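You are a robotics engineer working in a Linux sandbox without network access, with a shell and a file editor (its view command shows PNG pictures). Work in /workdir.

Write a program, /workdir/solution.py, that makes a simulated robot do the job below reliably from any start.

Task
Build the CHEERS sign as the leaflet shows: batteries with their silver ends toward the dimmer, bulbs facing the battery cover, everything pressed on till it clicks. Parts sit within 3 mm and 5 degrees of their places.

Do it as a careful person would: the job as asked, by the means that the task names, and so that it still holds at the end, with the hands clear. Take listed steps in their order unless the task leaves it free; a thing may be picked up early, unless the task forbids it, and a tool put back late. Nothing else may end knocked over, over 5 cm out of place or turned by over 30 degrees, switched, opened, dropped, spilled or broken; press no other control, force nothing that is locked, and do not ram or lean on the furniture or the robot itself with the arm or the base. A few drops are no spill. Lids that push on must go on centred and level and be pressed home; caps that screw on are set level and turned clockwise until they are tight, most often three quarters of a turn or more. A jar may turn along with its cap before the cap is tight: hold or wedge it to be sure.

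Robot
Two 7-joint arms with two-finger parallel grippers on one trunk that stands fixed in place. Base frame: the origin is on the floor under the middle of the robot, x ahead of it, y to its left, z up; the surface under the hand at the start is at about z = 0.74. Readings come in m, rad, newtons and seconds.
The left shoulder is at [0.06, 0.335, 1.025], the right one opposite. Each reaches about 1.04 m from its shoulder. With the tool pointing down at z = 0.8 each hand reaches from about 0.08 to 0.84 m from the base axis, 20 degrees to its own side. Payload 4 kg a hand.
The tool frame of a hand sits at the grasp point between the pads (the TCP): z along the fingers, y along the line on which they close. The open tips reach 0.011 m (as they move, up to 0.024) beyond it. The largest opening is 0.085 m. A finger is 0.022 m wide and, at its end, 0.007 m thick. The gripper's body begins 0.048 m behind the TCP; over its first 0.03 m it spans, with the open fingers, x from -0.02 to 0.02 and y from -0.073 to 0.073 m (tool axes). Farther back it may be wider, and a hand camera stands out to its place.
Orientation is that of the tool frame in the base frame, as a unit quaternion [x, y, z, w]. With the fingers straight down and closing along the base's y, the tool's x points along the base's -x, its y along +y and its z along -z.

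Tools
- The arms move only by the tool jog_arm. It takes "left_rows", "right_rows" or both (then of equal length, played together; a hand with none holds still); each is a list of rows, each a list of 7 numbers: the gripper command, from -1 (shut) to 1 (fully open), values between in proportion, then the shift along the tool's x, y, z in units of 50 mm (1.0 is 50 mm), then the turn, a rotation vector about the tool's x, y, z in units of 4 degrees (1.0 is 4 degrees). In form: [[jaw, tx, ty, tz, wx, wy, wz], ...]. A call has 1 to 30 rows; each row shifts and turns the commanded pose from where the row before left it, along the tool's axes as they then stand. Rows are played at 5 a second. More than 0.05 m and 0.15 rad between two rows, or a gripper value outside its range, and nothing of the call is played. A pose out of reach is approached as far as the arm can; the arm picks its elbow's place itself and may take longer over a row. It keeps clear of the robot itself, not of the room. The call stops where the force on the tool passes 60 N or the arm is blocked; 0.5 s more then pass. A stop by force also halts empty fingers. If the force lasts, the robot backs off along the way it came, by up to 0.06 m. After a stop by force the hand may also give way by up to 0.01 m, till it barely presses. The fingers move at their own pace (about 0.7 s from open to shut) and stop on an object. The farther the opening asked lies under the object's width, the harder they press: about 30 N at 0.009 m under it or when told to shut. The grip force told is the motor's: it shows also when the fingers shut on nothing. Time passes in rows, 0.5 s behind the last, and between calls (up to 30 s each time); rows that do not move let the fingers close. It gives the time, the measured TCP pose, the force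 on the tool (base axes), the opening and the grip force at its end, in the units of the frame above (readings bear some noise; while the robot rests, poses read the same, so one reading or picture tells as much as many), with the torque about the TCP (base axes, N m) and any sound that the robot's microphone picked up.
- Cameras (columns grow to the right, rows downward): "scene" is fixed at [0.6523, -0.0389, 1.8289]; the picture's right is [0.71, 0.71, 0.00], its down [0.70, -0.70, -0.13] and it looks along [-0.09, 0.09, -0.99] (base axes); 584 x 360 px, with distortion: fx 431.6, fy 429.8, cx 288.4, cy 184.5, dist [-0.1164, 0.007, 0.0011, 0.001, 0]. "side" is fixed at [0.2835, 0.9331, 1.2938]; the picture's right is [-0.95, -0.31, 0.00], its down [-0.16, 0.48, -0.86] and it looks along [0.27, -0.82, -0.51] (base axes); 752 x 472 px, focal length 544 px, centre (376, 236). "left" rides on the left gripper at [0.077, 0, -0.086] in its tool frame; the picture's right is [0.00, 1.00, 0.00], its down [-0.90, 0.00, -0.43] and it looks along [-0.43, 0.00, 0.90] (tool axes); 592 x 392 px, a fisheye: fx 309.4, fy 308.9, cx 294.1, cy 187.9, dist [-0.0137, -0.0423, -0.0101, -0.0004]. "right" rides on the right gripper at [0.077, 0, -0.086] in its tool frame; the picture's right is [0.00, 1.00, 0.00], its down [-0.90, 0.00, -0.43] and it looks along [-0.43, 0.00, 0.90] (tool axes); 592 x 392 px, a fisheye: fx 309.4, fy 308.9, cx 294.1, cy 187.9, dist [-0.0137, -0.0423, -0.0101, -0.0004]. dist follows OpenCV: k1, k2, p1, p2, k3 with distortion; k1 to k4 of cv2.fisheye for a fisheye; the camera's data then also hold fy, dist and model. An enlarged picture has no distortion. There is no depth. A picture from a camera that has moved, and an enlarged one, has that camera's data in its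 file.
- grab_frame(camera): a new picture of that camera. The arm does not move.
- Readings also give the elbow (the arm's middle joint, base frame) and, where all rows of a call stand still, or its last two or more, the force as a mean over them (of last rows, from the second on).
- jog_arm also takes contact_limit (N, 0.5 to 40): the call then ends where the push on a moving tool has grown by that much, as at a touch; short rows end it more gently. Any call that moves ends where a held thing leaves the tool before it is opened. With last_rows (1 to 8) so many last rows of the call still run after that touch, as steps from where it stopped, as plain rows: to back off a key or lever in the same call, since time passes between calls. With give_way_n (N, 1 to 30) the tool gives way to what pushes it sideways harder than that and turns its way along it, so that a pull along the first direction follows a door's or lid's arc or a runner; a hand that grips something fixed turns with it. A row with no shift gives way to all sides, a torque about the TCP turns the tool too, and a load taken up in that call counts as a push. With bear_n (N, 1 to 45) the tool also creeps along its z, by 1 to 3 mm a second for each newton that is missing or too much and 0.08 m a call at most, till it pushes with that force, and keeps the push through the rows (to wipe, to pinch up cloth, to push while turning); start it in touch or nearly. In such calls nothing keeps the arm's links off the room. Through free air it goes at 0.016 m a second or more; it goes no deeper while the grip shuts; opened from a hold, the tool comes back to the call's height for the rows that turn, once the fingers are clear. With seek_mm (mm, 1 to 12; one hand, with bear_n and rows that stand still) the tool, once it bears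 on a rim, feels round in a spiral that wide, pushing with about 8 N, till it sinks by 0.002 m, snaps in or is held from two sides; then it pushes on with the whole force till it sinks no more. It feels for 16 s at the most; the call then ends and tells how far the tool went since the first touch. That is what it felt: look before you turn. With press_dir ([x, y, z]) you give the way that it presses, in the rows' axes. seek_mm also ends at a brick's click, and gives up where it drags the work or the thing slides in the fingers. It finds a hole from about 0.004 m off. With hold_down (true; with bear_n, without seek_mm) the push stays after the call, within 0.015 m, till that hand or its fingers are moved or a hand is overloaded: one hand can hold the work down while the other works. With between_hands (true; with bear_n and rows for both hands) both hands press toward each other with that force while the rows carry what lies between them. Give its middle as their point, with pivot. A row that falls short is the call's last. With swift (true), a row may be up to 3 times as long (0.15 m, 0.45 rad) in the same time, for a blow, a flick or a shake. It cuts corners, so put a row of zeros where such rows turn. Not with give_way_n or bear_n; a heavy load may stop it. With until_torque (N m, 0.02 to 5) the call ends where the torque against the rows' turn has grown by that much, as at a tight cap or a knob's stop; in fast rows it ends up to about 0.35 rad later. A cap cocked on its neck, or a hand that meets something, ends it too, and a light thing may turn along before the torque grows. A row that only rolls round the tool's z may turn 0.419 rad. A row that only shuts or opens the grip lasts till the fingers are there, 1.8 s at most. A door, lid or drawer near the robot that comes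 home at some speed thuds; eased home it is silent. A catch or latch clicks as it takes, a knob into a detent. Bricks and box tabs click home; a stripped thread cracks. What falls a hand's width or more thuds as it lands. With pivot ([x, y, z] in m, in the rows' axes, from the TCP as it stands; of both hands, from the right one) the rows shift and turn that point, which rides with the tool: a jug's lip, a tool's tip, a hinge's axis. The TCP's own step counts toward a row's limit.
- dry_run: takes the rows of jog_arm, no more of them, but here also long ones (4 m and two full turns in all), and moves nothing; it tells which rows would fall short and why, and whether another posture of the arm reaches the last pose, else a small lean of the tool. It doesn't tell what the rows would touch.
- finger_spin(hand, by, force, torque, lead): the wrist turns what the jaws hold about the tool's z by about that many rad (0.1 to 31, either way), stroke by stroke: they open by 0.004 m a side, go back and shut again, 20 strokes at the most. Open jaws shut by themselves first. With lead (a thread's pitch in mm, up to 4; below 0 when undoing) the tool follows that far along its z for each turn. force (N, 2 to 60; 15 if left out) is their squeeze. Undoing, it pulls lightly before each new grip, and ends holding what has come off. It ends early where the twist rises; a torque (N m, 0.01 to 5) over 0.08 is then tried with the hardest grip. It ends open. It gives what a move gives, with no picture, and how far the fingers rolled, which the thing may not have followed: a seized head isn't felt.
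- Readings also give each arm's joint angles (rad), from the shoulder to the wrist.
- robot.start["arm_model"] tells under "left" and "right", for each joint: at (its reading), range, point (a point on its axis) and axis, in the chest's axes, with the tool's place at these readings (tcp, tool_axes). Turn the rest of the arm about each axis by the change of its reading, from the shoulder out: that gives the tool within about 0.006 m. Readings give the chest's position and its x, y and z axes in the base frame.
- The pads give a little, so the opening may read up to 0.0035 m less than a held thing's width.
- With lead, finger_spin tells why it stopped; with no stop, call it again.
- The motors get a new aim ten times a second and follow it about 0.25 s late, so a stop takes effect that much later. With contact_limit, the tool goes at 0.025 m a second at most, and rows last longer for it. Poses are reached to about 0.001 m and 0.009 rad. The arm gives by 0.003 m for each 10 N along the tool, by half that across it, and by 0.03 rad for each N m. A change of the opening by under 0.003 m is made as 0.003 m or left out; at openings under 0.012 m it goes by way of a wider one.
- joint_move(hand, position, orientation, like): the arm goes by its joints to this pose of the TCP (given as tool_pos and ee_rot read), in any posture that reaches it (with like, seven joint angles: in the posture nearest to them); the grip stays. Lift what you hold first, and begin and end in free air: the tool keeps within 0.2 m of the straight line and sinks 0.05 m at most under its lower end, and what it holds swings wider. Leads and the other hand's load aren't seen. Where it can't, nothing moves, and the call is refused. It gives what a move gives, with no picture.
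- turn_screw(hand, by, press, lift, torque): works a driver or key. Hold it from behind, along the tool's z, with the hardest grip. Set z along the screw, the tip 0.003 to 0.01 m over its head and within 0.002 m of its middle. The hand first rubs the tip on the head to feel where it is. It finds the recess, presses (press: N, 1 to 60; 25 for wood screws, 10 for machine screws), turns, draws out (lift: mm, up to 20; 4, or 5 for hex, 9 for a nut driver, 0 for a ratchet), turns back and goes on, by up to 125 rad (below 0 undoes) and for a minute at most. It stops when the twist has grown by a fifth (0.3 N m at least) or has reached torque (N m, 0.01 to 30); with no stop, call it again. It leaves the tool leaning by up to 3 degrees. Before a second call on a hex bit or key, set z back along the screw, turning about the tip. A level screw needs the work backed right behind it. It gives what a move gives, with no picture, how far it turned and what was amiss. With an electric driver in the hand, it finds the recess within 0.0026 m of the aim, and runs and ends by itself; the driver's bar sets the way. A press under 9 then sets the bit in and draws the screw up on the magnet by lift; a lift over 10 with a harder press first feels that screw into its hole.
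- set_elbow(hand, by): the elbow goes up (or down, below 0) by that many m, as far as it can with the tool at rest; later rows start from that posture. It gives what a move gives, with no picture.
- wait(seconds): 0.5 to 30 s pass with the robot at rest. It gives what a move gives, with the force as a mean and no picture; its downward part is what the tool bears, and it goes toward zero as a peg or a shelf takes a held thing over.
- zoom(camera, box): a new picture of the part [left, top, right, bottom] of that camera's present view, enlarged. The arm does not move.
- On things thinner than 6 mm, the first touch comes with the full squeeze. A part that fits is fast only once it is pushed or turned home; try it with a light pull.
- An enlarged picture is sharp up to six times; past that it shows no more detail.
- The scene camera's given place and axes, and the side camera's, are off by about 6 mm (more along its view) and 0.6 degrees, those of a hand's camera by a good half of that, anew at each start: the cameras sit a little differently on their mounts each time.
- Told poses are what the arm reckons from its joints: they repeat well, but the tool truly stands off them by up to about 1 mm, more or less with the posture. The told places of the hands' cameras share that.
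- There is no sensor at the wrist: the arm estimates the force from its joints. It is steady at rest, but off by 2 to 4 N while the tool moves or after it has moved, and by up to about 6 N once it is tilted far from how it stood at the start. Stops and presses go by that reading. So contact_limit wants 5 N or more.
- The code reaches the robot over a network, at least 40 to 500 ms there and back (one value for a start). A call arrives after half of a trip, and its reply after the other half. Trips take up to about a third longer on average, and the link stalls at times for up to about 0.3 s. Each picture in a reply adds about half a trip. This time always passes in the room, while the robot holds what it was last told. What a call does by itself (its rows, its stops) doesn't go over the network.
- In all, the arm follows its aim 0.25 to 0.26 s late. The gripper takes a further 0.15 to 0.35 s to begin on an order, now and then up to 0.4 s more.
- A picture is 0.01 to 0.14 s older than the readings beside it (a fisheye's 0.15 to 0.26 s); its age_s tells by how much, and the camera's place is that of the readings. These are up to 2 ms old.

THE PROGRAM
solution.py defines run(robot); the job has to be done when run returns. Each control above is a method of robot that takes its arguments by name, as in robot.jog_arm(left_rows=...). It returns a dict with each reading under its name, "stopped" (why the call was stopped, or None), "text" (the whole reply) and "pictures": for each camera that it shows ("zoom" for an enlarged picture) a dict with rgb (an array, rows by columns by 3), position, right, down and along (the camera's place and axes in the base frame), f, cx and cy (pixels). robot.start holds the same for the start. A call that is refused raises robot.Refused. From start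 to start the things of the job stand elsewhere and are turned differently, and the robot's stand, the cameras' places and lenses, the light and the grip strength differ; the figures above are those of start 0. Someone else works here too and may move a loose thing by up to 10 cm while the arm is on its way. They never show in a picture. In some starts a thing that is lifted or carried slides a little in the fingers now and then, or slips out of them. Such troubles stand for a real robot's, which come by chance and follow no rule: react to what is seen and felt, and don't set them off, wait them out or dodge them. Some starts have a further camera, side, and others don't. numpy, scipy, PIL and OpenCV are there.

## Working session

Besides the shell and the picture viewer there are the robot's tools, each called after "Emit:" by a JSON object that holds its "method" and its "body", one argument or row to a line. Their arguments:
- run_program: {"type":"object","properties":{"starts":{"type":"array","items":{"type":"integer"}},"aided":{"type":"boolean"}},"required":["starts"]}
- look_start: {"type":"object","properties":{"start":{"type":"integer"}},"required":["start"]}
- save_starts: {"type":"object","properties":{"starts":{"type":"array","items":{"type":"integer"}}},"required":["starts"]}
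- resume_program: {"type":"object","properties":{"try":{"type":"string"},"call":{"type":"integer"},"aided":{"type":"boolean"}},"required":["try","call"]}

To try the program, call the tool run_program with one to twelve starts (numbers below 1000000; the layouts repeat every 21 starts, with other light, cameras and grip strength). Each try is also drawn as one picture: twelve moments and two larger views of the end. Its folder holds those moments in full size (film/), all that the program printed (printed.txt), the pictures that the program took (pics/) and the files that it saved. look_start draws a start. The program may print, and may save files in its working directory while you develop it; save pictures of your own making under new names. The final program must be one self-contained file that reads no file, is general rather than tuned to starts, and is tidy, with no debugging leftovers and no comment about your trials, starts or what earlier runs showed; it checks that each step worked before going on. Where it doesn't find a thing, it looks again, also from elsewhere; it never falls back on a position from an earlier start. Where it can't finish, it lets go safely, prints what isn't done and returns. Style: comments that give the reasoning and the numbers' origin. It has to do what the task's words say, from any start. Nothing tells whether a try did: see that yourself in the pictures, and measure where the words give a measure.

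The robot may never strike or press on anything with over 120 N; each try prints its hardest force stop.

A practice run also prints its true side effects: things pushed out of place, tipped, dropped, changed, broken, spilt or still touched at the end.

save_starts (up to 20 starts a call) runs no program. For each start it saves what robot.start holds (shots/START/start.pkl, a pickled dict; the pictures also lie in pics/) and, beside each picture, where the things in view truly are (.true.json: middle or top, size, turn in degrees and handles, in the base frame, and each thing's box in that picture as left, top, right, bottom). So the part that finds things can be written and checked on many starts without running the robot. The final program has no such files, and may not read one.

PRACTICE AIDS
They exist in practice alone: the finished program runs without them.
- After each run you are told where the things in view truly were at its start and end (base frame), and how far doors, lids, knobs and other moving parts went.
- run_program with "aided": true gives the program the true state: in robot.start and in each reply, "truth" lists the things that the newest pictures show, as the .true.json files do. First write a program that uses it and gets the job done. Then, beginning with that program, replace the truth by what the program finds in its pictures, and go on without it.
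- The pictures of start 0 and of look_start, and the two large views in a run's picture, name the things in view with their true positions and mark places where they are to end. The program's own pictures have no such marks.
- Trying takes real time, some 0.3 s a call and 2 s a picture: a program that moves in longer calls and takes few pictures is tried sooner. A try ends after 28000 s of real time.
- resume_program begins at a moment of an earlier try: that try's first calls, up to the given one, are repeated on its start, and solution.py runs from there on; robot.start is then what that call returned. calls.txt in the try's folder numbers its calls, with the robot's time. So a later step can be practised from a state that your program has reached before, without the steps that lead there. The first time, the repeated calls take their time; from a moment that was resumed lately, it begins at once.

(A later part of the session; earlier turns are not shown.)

```bash
cd /workdir && cat src/p3_vision.py
```

```text
# ------------------------------------------------------------------------------------------
# Seeing. The shapes are drawn into a picture and compared with it: coarsely by their colours,
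# then finely by their edges.
# ------------------------------------------------------------------------------------------

# Typical colours as red, green and blue relative to the table's, in the order of the names.
SHADES = np.array([(0.9, 0.9, 0.9), (1.03, 0.82, 0.27), (0.26, 0.67, 0.39), (0.29, 0.41, 0.68),
                   (0.22, 0.22, 0.21), (0.43, 0.31, 0.24), (1.15, 1.14, 1.11), (0.7, 0.7, 0.68),
                   (0.85, 0.68, 0.46), (0.91, 0.75, 0.38), (0.5, 0.15, 0.13), (1, 1, 1)])
# What a colour (the row) may pass for in glare or in deep shadow.
LOOKALIKES = np.eye(len(SHADES), dtype=bool)
LOOKALIKES[BLACK, GREY] = LOOKALIKES[YELLOW, TAN] = LOOKALIKES[BROWN, [BLACK, GREY, TAN]] = True
# The colour by which each kind is looked for.
SOUGHT = {YELLOW: ("C", "H", "E", "R", "S"), GREEN: ("shamrock",), BLUE: ("battery",),
          TAN: ("rest",), BLACK: ("cover",), CREAM: ("knob",)}
COLOURS = {kind: colour for colour, kinds in SOUGHT.items() for kind in kinds}


def tones(rgb):
    """Brightness, which shadows change and so counts less, and two hues, which they leave."""
    red, green, blue = np.moveaxis(np.log(rgb + 0.03), -1, 0)
    return np.stack([0.2 * (red + green + blue), red - blue, green - (red + blue) / 2], -1)


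def balanced(rgb):
    """The picture divided by the table's colour, which takes out cast, exposure and vignette."""
    rgb = rgb.astype(np.float32)
    small = cv2.resize(rgb, None, fx=0.125, fy=0.125, interpolation=cv2.INTER_AREA)
    light, pale = small.mean(2), np.ptp(small, axis=2) < 0.3 * small.max(2)
    if pale.sum() < 50:
        return rgb / max(rgb.max(), 1)
    table = pale & (light > 0.75 * np.percentile(light[pale], 90))
    white = np.median(small[table], 0)
    table &= np.ptp(small / white, axis=2) < 0.12
    weight = cv2.GaussianBlur(table.astype(np.float32), (0, 0), 7)[..., None]
    local = (cv2.GaussianBlur(small * table[..., None], (0, 0), 7) + 0.02 * white) / (weight + 0.02)
    return rgb / cv2.resize(np.maximum(local, 1), rgb.shape[1::-1])


def classify(rgb):
    """A colour name for each pixel. Glare adds white and shadow darkens, but neither changes the
    hue much: red is at -24 degrees, brown -8, tan 4, yellow 12, green 110 and blue -170."""
    red, green, blue = np.moveaxis(cv2.GaussianBlur(rgb, (0, 0), 1.0), -1, 0)
    light, warm, lime = (red + green + blue) / 3, red - blue, green - (red + blue) / 2
    hue = np.digitize(np.degrees(np.arctan2(lime, warm)), (-70, -17, -1.5, 6.5, 50, 150))
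    chroma = np.hypot(warm, lime)
    # Wood is never as saturated as a letter: its chroma stays under 0.85 of its lightness.
    vivid = np.array([[BLUE, BROWN, BROWN, TAN, YELLOW, GREEN, BLUE],
                      [BLUE, RED, BROWN, YELLOW, YELLOW, GREEN, BLUE]], np.uint8)[1 * (chroma > 0.85 * light), hue]
    # Yellow has to be strong, since a letter also tints the table in its gaps. Glare may halve
    # that over a whole face; so does the blur along an edge, but only a few pixels wide.
    needed = 0.04 + light * np.array([0.15, 0.09, 0.09, 0.25, 0.4, 0.15, 0.15])[hue]
    washed = opened(np.isin(vivid, (YELLOW, GREEN)) & (light > 0.75) & (abs(chroma / needed - 0.85) < 0.3), 5)
    # Grey is deep shadow, or black with glare on it. Cream is 7 to 25 % lighter than the table round it.
    neutral = np.array([BLACK, GREY, TABLE], np.uint8)[np.digitize(light, (0.36, 0.62))]
    around = cv2.medianBlur(np.clip(200 * light, 0, 200).astype(np.uint8), 81) / 200
    neutral[light > 1.06 * np.maximum(around, 0.8)] = CREAM
    return np.where((chroma > needed) | washed, vivid, neutral)


def opened(mask, pixels):
    """A mask without its parts that are thinner than so many pixels."""
    return cv2.morphologyEx(mask.astype(np.uint8), cv2.MORPH_OPEN, np.ones((pixels, pixels))) > 0


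def grown(mask, pixels):
    disc = cv2.getStructuringElement(cv2.MORPH_ELLIPSE, (2 * pixels + 1, 2 * pixels + 1))
    return cv2.dilate(mask.astype(np.uint8), disc) > 0


def fill(canvas, outline, value):
    cv2.fillConvexPoly(canvas, np.round(outline * 16).astype(np.int32), value, shift=4)


class View:
    """One enlarged (so undistorted) picture from a hand's camera."""

    def __init__(self, picture, tool, mount, blinds):
        """The camera is taken to ride on the tool's pose, so that what it measures is true relative
        to the fingers in any posture. blinds are the robot's own solids."""
        self.tool, self.mount = tool, mount
        self.focal, self.centre = picture["f"], np.array([picture["cx"], picture["cy"]])
        self.rgb = balanced(picture["rgb"])
        self.colours = classify(self.rgb)
        self.inlay = self.colours == RED   # a letter's front has a red groove; it counts as the letter
        self.colours[self.inlay] = YELLOW
        blind = np.zeros_like(self.colours)
        for _, _, outline in self.silhouettes([(UNKNOWN, solid) for solid in blinds], np.eye(4)):
            fill(blind, outline, 1)
        self.blind = grown(blind, 3)
        self.fringe = grown(np.pad(self.blind[1:-1, 1:-1], 1, constant_values=True), 4)

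    @property
    def camera(self):
        return self.tool @ self.mount.pose

    def distance(self, thing):
        return norm(thing.middle - self.camera[:3, 3])

    def pixels(self, points, pose=UPRIGHT):
        local = carry(inv(self.camera) @ pose, points)
        return self.focal * local[:, :2] / np.maximum(local[:, 2:], 1) + self.centre

    def ray(self, pixel):
        return self.camera[:3, :3] @ np.r_[(pixel - self.centre) / self.focal, 1]

    def ground(self, pixel, height):
        """Where a pixel's ray meets a level plane."""
        ray = self.ray(pixel)
        return self.camera[:3, 3] + ray * (height - self.camera[2, 3]) / min(ray[2], -1e-3)

    def read(self, image, pixels, outside):
        column, row = np.round(pixels).astype(int).T
        inside = (column >= 0) & (row >= 0) & (column < image.shape[1]) & (row < image.shape[0])
        return np.where(inside, image[row * inside, column * inside], outside)

    def shows_whole(self, thing):
        return not self.read(self.fringe, self.pixels(thing_skin(thing.kind), thing.pose), True).any()

    def silhouettes(self, solids, pose):
        """Colour, corners and pixels of each solid's outline, the hindmost solid first."""
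        seen_from = inv(self.camera) @ pose
        below = inv(seen_from)[2, 3] < solids[0][1][:, 2].max()
        for colour, corners in solids[::-1] if below else solids:
            # What lies less than 25 mm ahead of the lens is cut off.
            depth = corners @ seen_from[2, :3] + seen_from[2, 3] - 25
            front = depth > 0
            if not front.any():
                continue
            if not front.all():
                share = depth[front, None] / (depth[front, None] - depth[~front])
                cuts = corners[front, None] + share[..., None] * (corners[~front] - corners[front, None])
                corners = np.vstack([corners[front], cuts.reshape(-1, 3)])
            local = carry(seen_from, corners)
            pixels = self.focal * local[:, :2] / local[:, 2:] + self.centre
            hull = cv2.convexHull(pixels.astype(np.float32), returnPoints=False).ravel()
            yield colour, corners[hull], pixels[hull]

    def drawing(self, things):
        """The colour that each pixel should have, and the index of the thing that it shows."""
        base = next((thing for thing in things if thing.kind == "base"), None)

        def layer(thing):
            if thing.kind == "rest":
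                return 0, 0
            if thing is base or thing.kind == "cover" and thing.seat is not None:
                return 2, thing is not base
            behind = False
            if base:   # the base hides what lies beyond the face of it that is turned away
                point, eye = carry(inv(base.pose), np.array([thing.middle, self.camera[:3, 3]]))
                nearest = np.clip(point, (-225, -50, 0), (225, 50, BASE_TOP))
                behind = (eye - nearest) @ (point - nearest) < 0
            return (1 if behind else 3), -self.distance(thing)

        colours, owners = np.zeros_like(self.colours), np.full_like(self.colours, 255)
        for thing in sorted(things, key=layer):
            for colour, _, outline in self.silhouettes(SHAPES[thing.kind], thing.pose):
                fill(colours, outline, colour)
                fill(owners, outline, things.index(thing))
        colours[self.blind], owners[self.blind] = UNKNOWN, 254
        return colours, owners

    def rim(self, thing, things, drawing):
        """Points every 2 mm along the thing's visible edges, with the edges' outward normals in
        the picture and the step in tone that is expected across them."""
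        found = [(np.zeros((0, 3)), np.zeros((0, 2)), np.zeros(0, int))]
        for colour, corners, pixels in self.silhouettes(SHAPES[thing.kind], thing.pose):
            sides, steps = np.roll(corners, -1, 0) - corners, np.roll(pixels, -1, 0) - pixels
            run = np.r_[0, np.cumsum(norm(sides))]
            marks = np.arange(1, run[-1], 2.0)
            side = np.searchsorted(run, marks) - 1
            points = corners[side] + sides[side] * ((marks - run[side]) / norm(sides[side]))[:, None]
            normals = steps[side] @ [[0, -1], [1, 0]] / (norm(steps[side])[:, None] + 1e-9)
            found.append((points, normals, np.full(len(side), colour)))
        points, normals, inner = map(np.concatenate, zip(*found))
        colours, owners = drawing
        pixels = self.pixels(points, thing.pose)
        outer = self.read(colours, pixels + 2.5 * normals, UNKNOWN)
        keep = ((self.read(colours, pixels - 2 * normals, UNKNOWN) == inner) & (inner != UNKNOWN)
                & (self.read(owners, pixels - 2 * normals, 255) == things.index(thing))
                & (outer != inner) & (outer != UNKNOWN)
                & ~((inner == GREY) & (outer == TABLE)))   # grey on the table looks like shadow
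        return points[keep], normals[keep], tones(SHADES[inner[keep]]) - tones(SHADES[outer[keep]])

    def edges(self, pixels, normals, contrast, span):
        """How far along its normal each edge truly lies, within span pixels; nan if unseen."""
        if not len(pixels):
            return np.zeros(0)
        steps = np.arange(-span - 3, span + 4)
        grid = (pixels[:, None] + steps[:, None] * normals[:, None]).astype(np.float32)
        along = (normals @ [[0, 1], [-1, 0]]).astype(np.float32)[:, None]
        profile = sum(cv2.remap(self.rgb, grid + k * along, None, cv2.INTER_LINEAR,
                                borderMode=cv2.BORDER_REPLICATE) for k in (-1, 0, 1)) / 3
        tone = np.einsum("nsc,nc->ns", tones(profile), contrast) / norm(contrast)[:, None] ** 2
        drop = tone[:, 1:-5] + tone[:, 2:-4] - tone[:, 4:-2] - tone[:, 5:-1]
        best = np.argmax(np.sqrt(np.maximum(drop, 0)) * (1 - 0.3 * (steps[3:-3] / span) ** 2), 1)
        # The fraction of a pixel comes from the plain colours: the logarithm would bias it.
        rows = np.arange(len(pixels))
        window = profile[rows[:, None], best[:, None] + np.arange(7)]
        slope = np.einsum("nsc,nc->ns", np.diff(window, axis=1), window[:, -1] - window[:, 0])
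        slope = np.maximum(slope, 1e-6) ** 2
        offset = best - span + slope @ np.arange(-2.5, 3) / slope.sum(1)
        return np.where(drop[rows, best] > 0.4, offset, np.nan)

    def judge(self, thing, things):
        """The share of the thing that is in sight, and how well the picture bears it out (0..1)."""
        colours, owners = drawing = self.drawing(things)
        mine = owners == things.index(thing)
        probes = self.pixels(skin(*BOUNDS[thing.kind], 12), thing.pose)
        in_sight = np.isin(self.read(owners, probes, 254), (255, things.index(thing))).mean()
        points, normals, contrast = self.rim(thing, things, drawing)
        if len(points) < 8:
            return 0.0, 0.0
        pixels = self.pixels(points, thing.pose)
        slack = 1 + 0.8 * self.focal / self.distance(thing)
        on_edge = np.mean(abs(self.edges(pixels, normals, contrast, int(slack) + 2)) < slack)
        # Its colours must be where they are drawn, and not in its gaps: a C also fits on an E.
        box = np.zeros_like(colours)
        for _, _, outline in self.silhouettes([(UNKNOWN, block(*BOUNDS[thing.kind]))], thing.pose):
            fill(box, outline, 1)
        telling = mine & ~np.isin(colours, (GREY, UNKNOWN, BRASS))
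        spilt = (box > 0) & (owners == 255) & (self.colours == YELLOW)
        coloured = (telling & LOOKALIKES[colours, self.colours]).sum() / max((telling | spilt).sum(), 1)
        return in_sight, min(coloured, on_edge + 0.15)

    def presence(self, thing, things):
        """The share of a thing's main colour that is there, whatever its outline."""
        colours, owners = self.drawing(things)
        mine = (owners == things.index(thing)) & (colours == COLOURS[thing.kind])
        return LOOKALIKES[colours, self.colours][mine].sum() / max(mine.sum(), 1)

    def silver_ridge(self, pose):
        """How much lighter than both its flanks a battery's silver end is: 0.1 to 1 if it is
        there, and about 0 for the bare table, even in a shadow."""
        across = np.cross(pose[:3, 2], pose[:3, 3] - self.camera[:3, 3])
        offsets = np.arange(-9, 9.1, 0.5)[:, None] * across / norm(across)
        grid = np.array([self.pixels(pose[:3, 3] + z * pose[:3, 2] + offsets) for z in range(14, 23)])
        if self.read(self.blind, grid[:, 10:-10].reshape(-1, 2), True).any():
            return np.nan
        light = np.log(np.median(cv2.remap(self.rgb.mean(2), grid.astype(np.float32), None, cv2.INTER_LINEAR,
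                                           borderMode=cv2.BORDER_REPLICATE), 0) + 0.03)
        flanks = np.maximum(np.minimum.accumulate(light), np.minimum.accumulate(light[::-1])[::-1])
        return (light - flanks)[7:-7].max()

    def right_way_round(self, thing):
        """1 if the thing is the way round that its pose has it, -1 if its marking is on the other
        side, 0 if this view doesn't tell."""
        if thing.kind == "battery":
            lead = self.silver_ridge(thing.pose) - self.silver_ridge(thing.pose @ REVERSALS["battery"])
            return int(lead > 0.06) - int(lead < -0.06)
        if thing.kind not in FIGURES:
            return 1
        # Seen from more than 50 degrees aside, a letter's thickness hides its gaps.
        eye = carry(inv(thing.pose), self.camera[:3, 3])[0] - (0, 0, 45)
        facing = -eye[1] / norm(eye)
        if abs(facing) < 0.65 or thing.kind not in BULB_LINES:
            return int(abs(facing) >= 0.65)
        # A figure's back is plain, while bulbs dot its front.
        face = np.array([(x, BODY[int(facing < 0)], z) for x, z in BULB_LINES[thing.kind]])
        pixels = self.pixels(face, thing.pose)
        hidden = self.read(self.blind, pixels, True)
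        if hidden.mean() > 0.3:
            return 0
        plain = (self.colours == FIGURES[thing.kind][0][0]) & ~self.inlay
        dotted = 1 - self.read(plain, pixels, False)[~hidden].mean()
        return int(np.sign(facing)) * (int(dotted > 0.15) - int(dotted < 0.05))


@dataclass
class Freedom:
    """Lets adjust() move an item's pose; spread is the expected error along and about the
    axes of frame, in mm and degrees."""
    item: object
    frame: np.ndarray
    spread: tuple


def sliding(thing, mm=20.0, degrees=20.0):
    return Freedom(thing, shift(*thing.middle), (mm, mm, 0, 0, 0, degrees))


def adjust(views, things, freedoms, spans):
    """Move poses till their edges lie on the pictures' edges, seeking these over ever smaller
    spans (in mm). Returns the mean miss in pixels, with misses capped at 2."""
    starts = [freedom.item.pose for freedom in freedoms]
    spread = np.concatenate([freedom.spread for freedom in freedoms]).astype(float)
    free = np.flatnonzero(spread)
    movers = [freedom.item for freedom in freedoms if freedom.item in things]
    riders = [(thing, base) for base in movers if base.kind == "base"
              for thing in things if thing.seat is not None]
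    movers += [thing for thing, _ in riders]

    def apply(values):
        steps = np.zeros(len(spread))
        steps[free] = values * spread[free]
        for freedom, start, step in zip(freedoms, starts, steps.reshape(-1, 6)):
            freedom.item.pose = freedom.frame @ twist(step) @ inv(freedom.frame) @ start
        for thing, base in riders:
            thing.pose = base.pose @ thing.seat

    def misses(values):
        apply(values)
        return np.concatenate([(view.pixels(points, thing.pose) * normals).sum(1) - found
                               for view, thing, points, normals, found, _ in matches])

    values = np.zeros(len(free))
    for span in spans:
        matches = []
        for view in views:
            drawing = view.drawing(things)
            for thing in movers:
                points, normals, contrast = view.rim(thing, things, drawing)
                pixels = view.pixels(points, thing.pose)
                reach = int(np.clip(span * view.focal / view.distance(thing), 2, 60))
                found = (pixels * normals).sum(1) + view.edges(pixels, normals, contrast, reach)
                matches.append((view, thing, points, normals, found, np.full(len(found), reach)))
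        scale = np.maximum(0.7, np.concatenate([match[-1] for match in matches]) / 4)
        miss = misses(values)
        seen = np.isfinite(miss)
        slopes = np.array([misses(values + 1e-4 * step) - miss for step in np.eye(len(free))]).T[seen] * 1e4
        change = np.zeros(len(free))
        for _ in range(6):
            # Neighbouring points err alike, so each counts as if it were three times as noisy.
            weight = 1 / (scale[seen] ** 2 + (miss[seen] + slopes @ change) ** 2) / 9
            change = -np.linalg.solve(slopes.T * weight @ slopes + np.eye(len(free)),
                                      slopes.T * weight @ miss[seen] + values)
        values = values + change
        miss = misses(values)
    return np.fmin(abs(miss), 2).mean() if len(miss) else 2.0


def best_matches(view, evidence, blob, rests, count=7):
    """Things that cover a blob of pixels, each with its score relative to the first and best.
    evidence names each pixel's colour, or UNKNOWN; rests gives the kinds and poses to be tried."""
    rows, columns = np.nonzero(blob)
    centre, first = np.array([columns.mean(), rows.mean()]), next(iter(rests))
    spot = view.ground(centre, TABLE_Z + min(Thing(first, rest).middle[2] for rest in rests[first]))
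    size = view.focal * LENGTHS[first] / norm(spot - view.camera[:3, 3])
    zoom = 40 / size   # the thing is drawn some 40 pixels long, on a square of 80
    margin = int(np.clip(zoom * max(np.ptp(rows), np.ptp(columns)) / 2 - 10, 8, 40))
    side = 80 + 2 * margin
    patch = cv2.warpAffine(evidence, np.c_[zoom * np.eye(2), side / 2 - zoom * centre], (side, side),
                           flags=cv2.INTER_NEAREST, borderValue=UNKNOWN)
    names = sorted({colour for colour, _ in SHAPES[first]} - {GREY, UNKNOWN})
    votes = np.dstack([np.select([patch == name, (patch == GREY) & (name == BLACK), patch == UNKNOWN],
                                 [1, 0.2, -0.1], -1) for name in names]).astype(np.float32)

    def trial(kind, rest, yaw, at):
        pose = shift(at[0], at[1], TABLE_Z) @ turn("z", yaw) @ rest
        middle = Thing(kind, pose).middle
        origin = view.pixels(middle)[0]
        sketch = np.zeros((80, 80), np.uint8)
        for colour, _, outline in view.silhouettes(SHAPES[kind], pose):
            fill(sketch, zoom * (outline - origin) + 40, colour)
        template = np.dstack([sketch == name for name in names]).astype(np.float32)
        _, score, _, where = cv2.minMaxLoc(cv2.matchTemplate(votes, template, cv2.TM_CCORR))
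        return score, kind, rest, yaw, view.ground(centre + (np.array(where) - margin) / zoom, middle[2])

    def score(result):
        return result[0]

    coarse = []
    for kind, poses in rests.items():
        for rest in poses:
            at = view.ground(centre, TABLE_Z + Thing(kind, rest).middle[2])
            period = SYMMETRY.get(kind, 360) if abs(rest[2, 2]) > 0.99 else 360
            for yaws in np.array_split(np.arange(0, period, 12), 2):
                coarse.append(max((trial(kind, rest, yaw, at) for yaw in yaws), key=score))
    fine = sorted((max((trial(kind, rest, yaw + more, at) for more in range(-9, 10, 3)), key=score)
                   for _, kind, rest, yaw, at in sorted(coarse, key=score)[-count:]), key=score, reverse=True)
    return [(points / max(fine[0][0], 1), Thing(kind, shift(at[0], at[1], TABLE_Z) @ turn("z", yaw) @ rest))
            for points, kind, rest, yaw, at in fine]
```

```bash
cd /workdir && cat src/p4_table.py
```

```text
def centroid(blob):
    return np.argwhere(blob).mean(0)[::-1]


def crossing(rays):
    """The point that is nearest to some rays, each given by its origin and its direction."""
    across = [np.eye(3) - np.outer(along, along) / (along @ along) for _, along in rays]
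    return np.linalg.lstsq(sum(across), sum(part @ origin for part, (origin, _) in zip(across, rays)))[0]


def sighted_leaflet(first, second, base):
    """The leaflet, from its print as matched between two views; None if it isn't seen."""
    sift = cv2.SIFT_create(3000)
    (marks_1, looks_1), (marks_2, looks_2) = (
        sift.detectAndCompute(np.clip(180 * view.rgb.mean(2), 0, 255).astype(np.uint8),
                              (~view.blind).astype(np.uint8)) for view in (first, second))
    if min(len(marks_1), len(marks_2)) < 2:
        return None
    points = []
    for match, runner_up in cv2.BFMatcher().knnMatch(looks_1, looks_2, k=2):
        if match.distance < 0.8 * runner_up.distance:
            eyes = np.array([view.camera[:3, 3] for view in (first, second)])
            rays = np.array([first.ray(marks_1[match.queryIdx].pt), second.ray(marks_2[match.trainIdx].pt)])
            lengths = np.linalg.lstsq(np.c_[rays[0], -rays[1]], eyes[1] - eyes[0])[0]
            ends = eyes + lengths[:, None] * rays
            if norm(ends[0] - ends[1]) < 3:
                points.append(ends.mean(0) - base.pose[:3, 3])
    # It stands behind the base, and is the only thing there that is higher than the parts.
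    x, y, z = np.reshape(points, (-1, 3)).T
    foot = x - z * np.tan(np.radians(27))
    keep = (z > 35) & (z < 280) & (foot > 120) & (foot < 450) & (abs(y) < 400)
    for tolerance in (50, 25, 12):
        if keep.sum() < 12:
            return None
        line = np.polyfit(y[keep], foot[keep], 1)
        keep &= abs(np.polyval(line, y) - foot) < tolerance
    level = y + line[0] * z * np.tan(np.radians(27))
    middle = np.percentile(level[keep], (1, 99)).mean()
    return Thing("leaflet", shift(*base.pose[:2, 3], TABLE_Z) @ shift(np.polyval(line, middle), middle)
                 @ turn("z", -90 - np.degrees(np.arctan(line[0]))))


class Table:
    """What is known about the things on the table. Every picture brings it up to date."""

    # The least and greatest area, in mm2, of a blob that is followed up: from about a third of
    # the thing's own, to several things in a heap. Large cream blobs are just light on the table.
    AREAS = {TAN: (1500, 9000), YELLOW: (400, 15000), GREEN: (350, 6000), BLUE: (180, 2500),
             BLACK: (2200, 16000), CREAM: (170, 700)}
    # Matches as View.judge() gives them: a right pose scores about 0.9, a wrong one under 0.5.
    SURE, LIKELY = 0.8, 0.6

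    def __init__(self, kinds):
        self.wanted = Counter(kinds)   # the parts that are still to be fitted
        self.things = []
        self.base = None
        self.carried = None   # the thing that is in a hand
        self.last_seen = {}   # for each kind, where one went missing
        self.puzzles = []     # colour and place of each blob that nothing explains well

    def loose(self, kind=None):
        return [thing for thing in self.things if thing.kind in PINCHES and thing.seat is None
                and kind in (None, thing.kind)]

    def lacking(self):
        """The kinds of which fewer are known than are still wanted."""
        return self.wanted - Counter(thing.kind for thing in self.loose() if thing.match > self.LIKELY)

    def forget(self, thing):
        self.things.remove(thing)
        self.last_seen[thing.kind] = thing.middle

    def fix(self, thing, seat):
        """From now on a part rides with the base. The batteries vanish under their cover."""
        thing.seat, thing.match = seat, 1
        self.wanted[thing.kind] -= 1
        if thing.kind == "cover":
            self.things = [other for other in self.things if other.kind != "battery"]
        self.carry_fitted()

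    def carry_fitted(self):
        for thing in self.things:
            if thing.seat is not None:
                thing.pose = self.base.pose @ thing.seat

    def find_base(self, view):
        """Take the base from a view that shows all of it. Returns whether it was there."""
        for blob in self.blobs(view, view.colours == BROWN, (8000, 70000), whole=False)[:3]:
            evidence = np.where(view.blind, UNKNOWN, view.colours).astype(np.uint8)
            _, base = best_matches(view, evidence, blob, {"base": RESTS["base"]})[0]
            scene = [base] + [replace(thing, pose=base.pose @ thing.seat)
                              for thing in self.things if thing.seat is not None]
            adjust([view], scene, [Freedom(base, shift(*base.middle), (30, 30, 5, 0, 0, 10))],
                   (15, 10, 6, 3, 2))
            in_sight, match = view.judge(base, scene)
            if in_sight > 0.7 and match > self.LIKELY:
                if self.base is None:
                    self.base = base
                    self.things.append(base)
                self.base.pose = raised(base.pose, TABLE_Z - base.pose[2, 3])
                self.carry_fitted()
                return True
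        return False

    def follow_base(self, view):
        """Measure the base again where it shows. Returns False if it has gone from its place."""
        if view.judge(self.base, self.things)[0] < 0.08 or view.distance(self.base) > 600:
            return True
        before = self.base.pose
        adjust([view], self.things, [sliding(self.base, 4, 1)], (9, 5, 3, 1.5, 1))
        in_sight, match = view.judge(self.base, self.things)
        if match < self.LIKELY:
            self.base.pose = before
        self.carry_fitted()
        return match > 0.5 or in_sight < 0.12

    def update(self, view):
        """Measure the loose things in sight, forget those that have gone, and add new ones."""
        doubted = []
        for thing in sorted(self.things, key=view.distance):
            if (thing.kind not in COLOURS or thing.seat is not None or thing is self.carried
                    or not self.well_placed(view, thing.middle) or view.judge(thing, self.things)[0] < 0.7):
                continue
            pose, match = thing.pose, thing.match
            self.measure(view, thing)
            if thing.match < self.LIKELY:
                thing.pose = pose
                if view.presence(thing, self.things) < 0.3:
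                    self.forget(thing)
                    continue
            if not view.shows_whole(thing):
                thing.match = max(thing.match, match)
            elif thing.match < self.SURE:
                self.things.remove(thing)
                doubted.append(thing)
        known, counts = len(self.things), self.wanted + Counter(["rest"])
        for colour, kinds in SOUGHT.items():
            kinds = [kind for kind in kinds if counts[kind]]
            # Light and shade can mimic the knob and the cover, so they are sought only while in doubt.
            if kinds and not (colour in (CREAM, BLACK) and any(it.match > 0.75 for it in self.loose(*kinds))):
                self.discover(view, colour, kinds)
        # What fits poorly is kept, as something is there, unless a thing that fits clearly better has
        # been found in its place, in a view that can tell the two apart.
        newcomers = self.things[known:]
        for thing in doubted:
            rivals = [new for new in newcomers if new in self.things
                      and norm(new.middle - thing.middle) < 0.6 * min(LENGTHS[new.kind], LENGTHS[thing.kind])]
            firm = thing.sided and thing.match > self.LIKELY
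            if not any(new.match > thing.match + 0.05 and (new.sided or not firm) for new in rivals):
                self.things = [other for other in self.things if other not in rivals] + [thing]
        # A doubtful thing that is one more than the kit has is a mistake.
        for thing in sorted(self.things, key=lambda thing: -thing.match):
            if thing.kind in COLOURS and thing.seat is None:
                counts[thing.kind] -= 1
                if counts[thing.kind] < 0 and thing.match < 0.72 and thing is not self.carried:
                    self.things.remove(thing)

    @staticmethod
    def well_placed(view, point):
        """Near enough, and seen steeply enough, to tell a part by its outline."""
        line = view.camera[:3, 3] - point
        return norm(line) < 600 and line[2] > (0.45 if norm(line) < 280 else 0.6) * norm(line)

    def measure(self, view, thing):
        """One picture tells heights and slopes badly, so a thing is taken to lie flat on what is
        under it, till several views show otherwise."""
        on_base = not thing.askew and self.settle(view, thing)
        adjust([view], self.things, [sliding(thing)], (6, 3, 1.5, 1))
        thing.match = min(view.judge(thing, self.things)[1], 0.7 if on_base else 1)   # little is flat there
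        # The nearer a view, the more its word counts.
        thing.sided += view.right_way_round(thing) * (200 / view.distance(thing)) ** 2
        if thing.sided < 0:
            thing.pose, thing.sided = thing.pose @ REVERSALS[thing.kind], -thing.sided

    def support(self, thing):
        """The height of what a thing is over: the table, the cell rest or the base."""
        for height, kind in ((BASE_TOP, "base"), (BOUNDS["rest"][2, 1], "rest")):
            for other in self.things:
                if other.kind == kind and thing.kind != "rest":
                    points = carry(inv(other.pose) @ thing.pose, thing_skin(thing.kind))
                    if (abs(points[:, :2]) < BOUNDS[kind][:2, 1] - 3).all(1).mean() > 0.12:
                        return height
        return 0

    def settle(self, view, thing):
        """Move a thing onto its support along the line of sight, so that it keeps its place in the
        picture. Returns whether that is the base."""
        line, floor = view.camera[:3, 3] - thing.middle, self.support(thing)
        thing.pose = shift(*line * (TABLE_Z + floor - thing.bottom) / line[2]) @ thing.pose
        return floor == BASE_TOP

    def blobs(self, view, mask, areas, whole=True):
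        """Patches of a mask that lie on the table, the largest first."""
        _, labels, stats, centres = cv2.connectedComponentsWithStats(opened(mask, 3).astype(np.uint8))
        found = []
        for label in 1 + np.argsort(-stats[1:, cv2.CC_STAT_AREA]):
            spot = view.ground(centres[label], TABLE_Z + 12)
            area = stats[label, cv2.CC_STAT_AREA] * (norm(spot - view.camera[:3, 3]) / view.focal) ** 2
            if areas[0] < area < areas[1] and (self.base is None or self.covers(spot)):
                blob = labels == label
                if not whole or self.well_placed(view, spot) and not (blob & view.fringe).any():
                    found.append(blob)
        return found

    def covers(self, point):
        """The table's top reaches about 350 before the base and 660 to each side. What stands
        more than 380 behind it is out of reach, and no part of the kit."""
        x, y = point[:2] - self.base.pose[:2, 3]
        return -340 < x < 380 and abs(y) < 640

    def evidence(self, view, colour):
        """The picture's colours, with UNKNOWN wherever the known things account for them. Only the
        base and the rest are so dull that black or cream on them means anything."""
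        drawn, owners = view.drawing(self.things)
        beneath = [i for i, thing in enumerate(self.things)
                   if thing.kind in ("base", "rest") or colour not in (BLACK, CREAM)]
        covered = (np.isin(owners, beneath) & ~grown(np.isin(drawn, (colour, BRASS, UNKNOWN)), 3)
                   & ~LOOKALIKES[drawn, view.colours] | (drawn == BROWN) & (view.colours == BLACK))
        return np.where(grown(owners != 255, 2) & ~covered, UNKNOWN, view.colours).astype(np.uint8)

    def discover(self, view, colour, kinds):
        tried = np.zeros_like(view.blind)
        for _ in range(12):
            evidence = self.evidence(view, colour)
            blobs = self.blobs(view, (evidence == colour) & ~tried, self.AREAS[colour])
            if not blobs:
                return
            best, best_merit = None, 0
            for score, thing in best_matches(view, evidence, blobs[0], {kind: RESTS[kind] for kind in kinds})[:5]:
                if score > best_merit:
                    self.things.append(thing)
                    self.measure(view, thing)
                    in_sight = view.judge(thing, self.things)[0]
                    self.things.remove(thing)
                    if in_sight > 0.6 and thing.match > self.LIKELY and score * thing.match > best_merit:
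                        best, best_merit = thing, score * thing.match
            if best:
                self.things.append(best)
            else:
                tried |= blobs[0]
            if not best or best.match < self.SURE:
                self.puzzles.append((colour, view.ground(centroid(blobs[0]), TABLE_Z + BASE_TOP)))

    def reconstruct(self, views, kind, place):
        """Make out a thing in any pose at all, from views of a place from different sides."""
        colour = COLOURS[kind]
        doubted = [thing for thing in self.loose() if COLOURS[thing.kind] == colour
                   and thing.match < self.SURE and norm(thing.middle - place) < 50]
        self.things = [thing for thing in self.things if thing not in doubted]
        sightings = []
        for view in views:
            evidence = self.evidence(view, colour)
            blobs = self.blobs(view, evidence == colour, np.multiply(self.AREAS[colour], (0.4, 2)), whole=False)
            blobs = [blob for blob in blobs if norm(view.ground(centroid(blob), place[2]) - place) < 70]
            if blobs:
                sightings.append((view, evidence, blobs[0]))
        candidates = list(doubted)
        if len(sightings) > 1:
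            middle = crossing([(view.camera[:3, 3], view.ray(centroid(blob))) for view, _, blob in sightings])
            level = shift(z=np.clip(middle[2] - TABLE_Z, 7, 100))
            poses = {kind: [level @ pose @ shift(*-BOUNDS[kind].mean(1)) for pose in attitudes(kind)]}
            for sighting in sorted(sightings, key=lambda sighting: -sighting[2].sum())[:2]:
                candidates += [thing for _, thing in best_matches(*sighting, poses, 16)[:8]]
        for thing in candidates:
            scene = self.things + [thing]
            adjust(views, scene, [Freedom(thing, shift(*thing.middle), (8, 8, 8, 15, 15, 15))], (9, 6, 4, 2, 1.5))
            shares, matches = np.transpose([view.judge(thing, scene) for view in views])
            thing.match = shares @ matches / max(shares.sum(), 1.2)
        best = max(candidates, key=lambda thing: thing.match, default=None)
        if best and best.match > self.LIKELY:
            self.things.append(best)
            self.lay_flat(best)
            best.examined = True

    def lay_flat(self, thing):
        """Within 5 degrees and 3 mm of lying flat, a thing does lie flat."""
        thing.askew = True
        for rest, twin in itertools.product(RESTS[thing.kind], twins(thing.kind)):
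            up = (thing.pose @ twin)[2, :3]
            if angle(up, rest[2, :3]) < 5 and thing.bottom < TABLE_Z + 3:
                yaw = untwist(thing.pose @ twin @ inv(rest))[5]
                thing.pose, thing.askew = shift(*thing.middle[:2], TABLE_Z) @ turn("z", yaw) @ rest, False
                return
```

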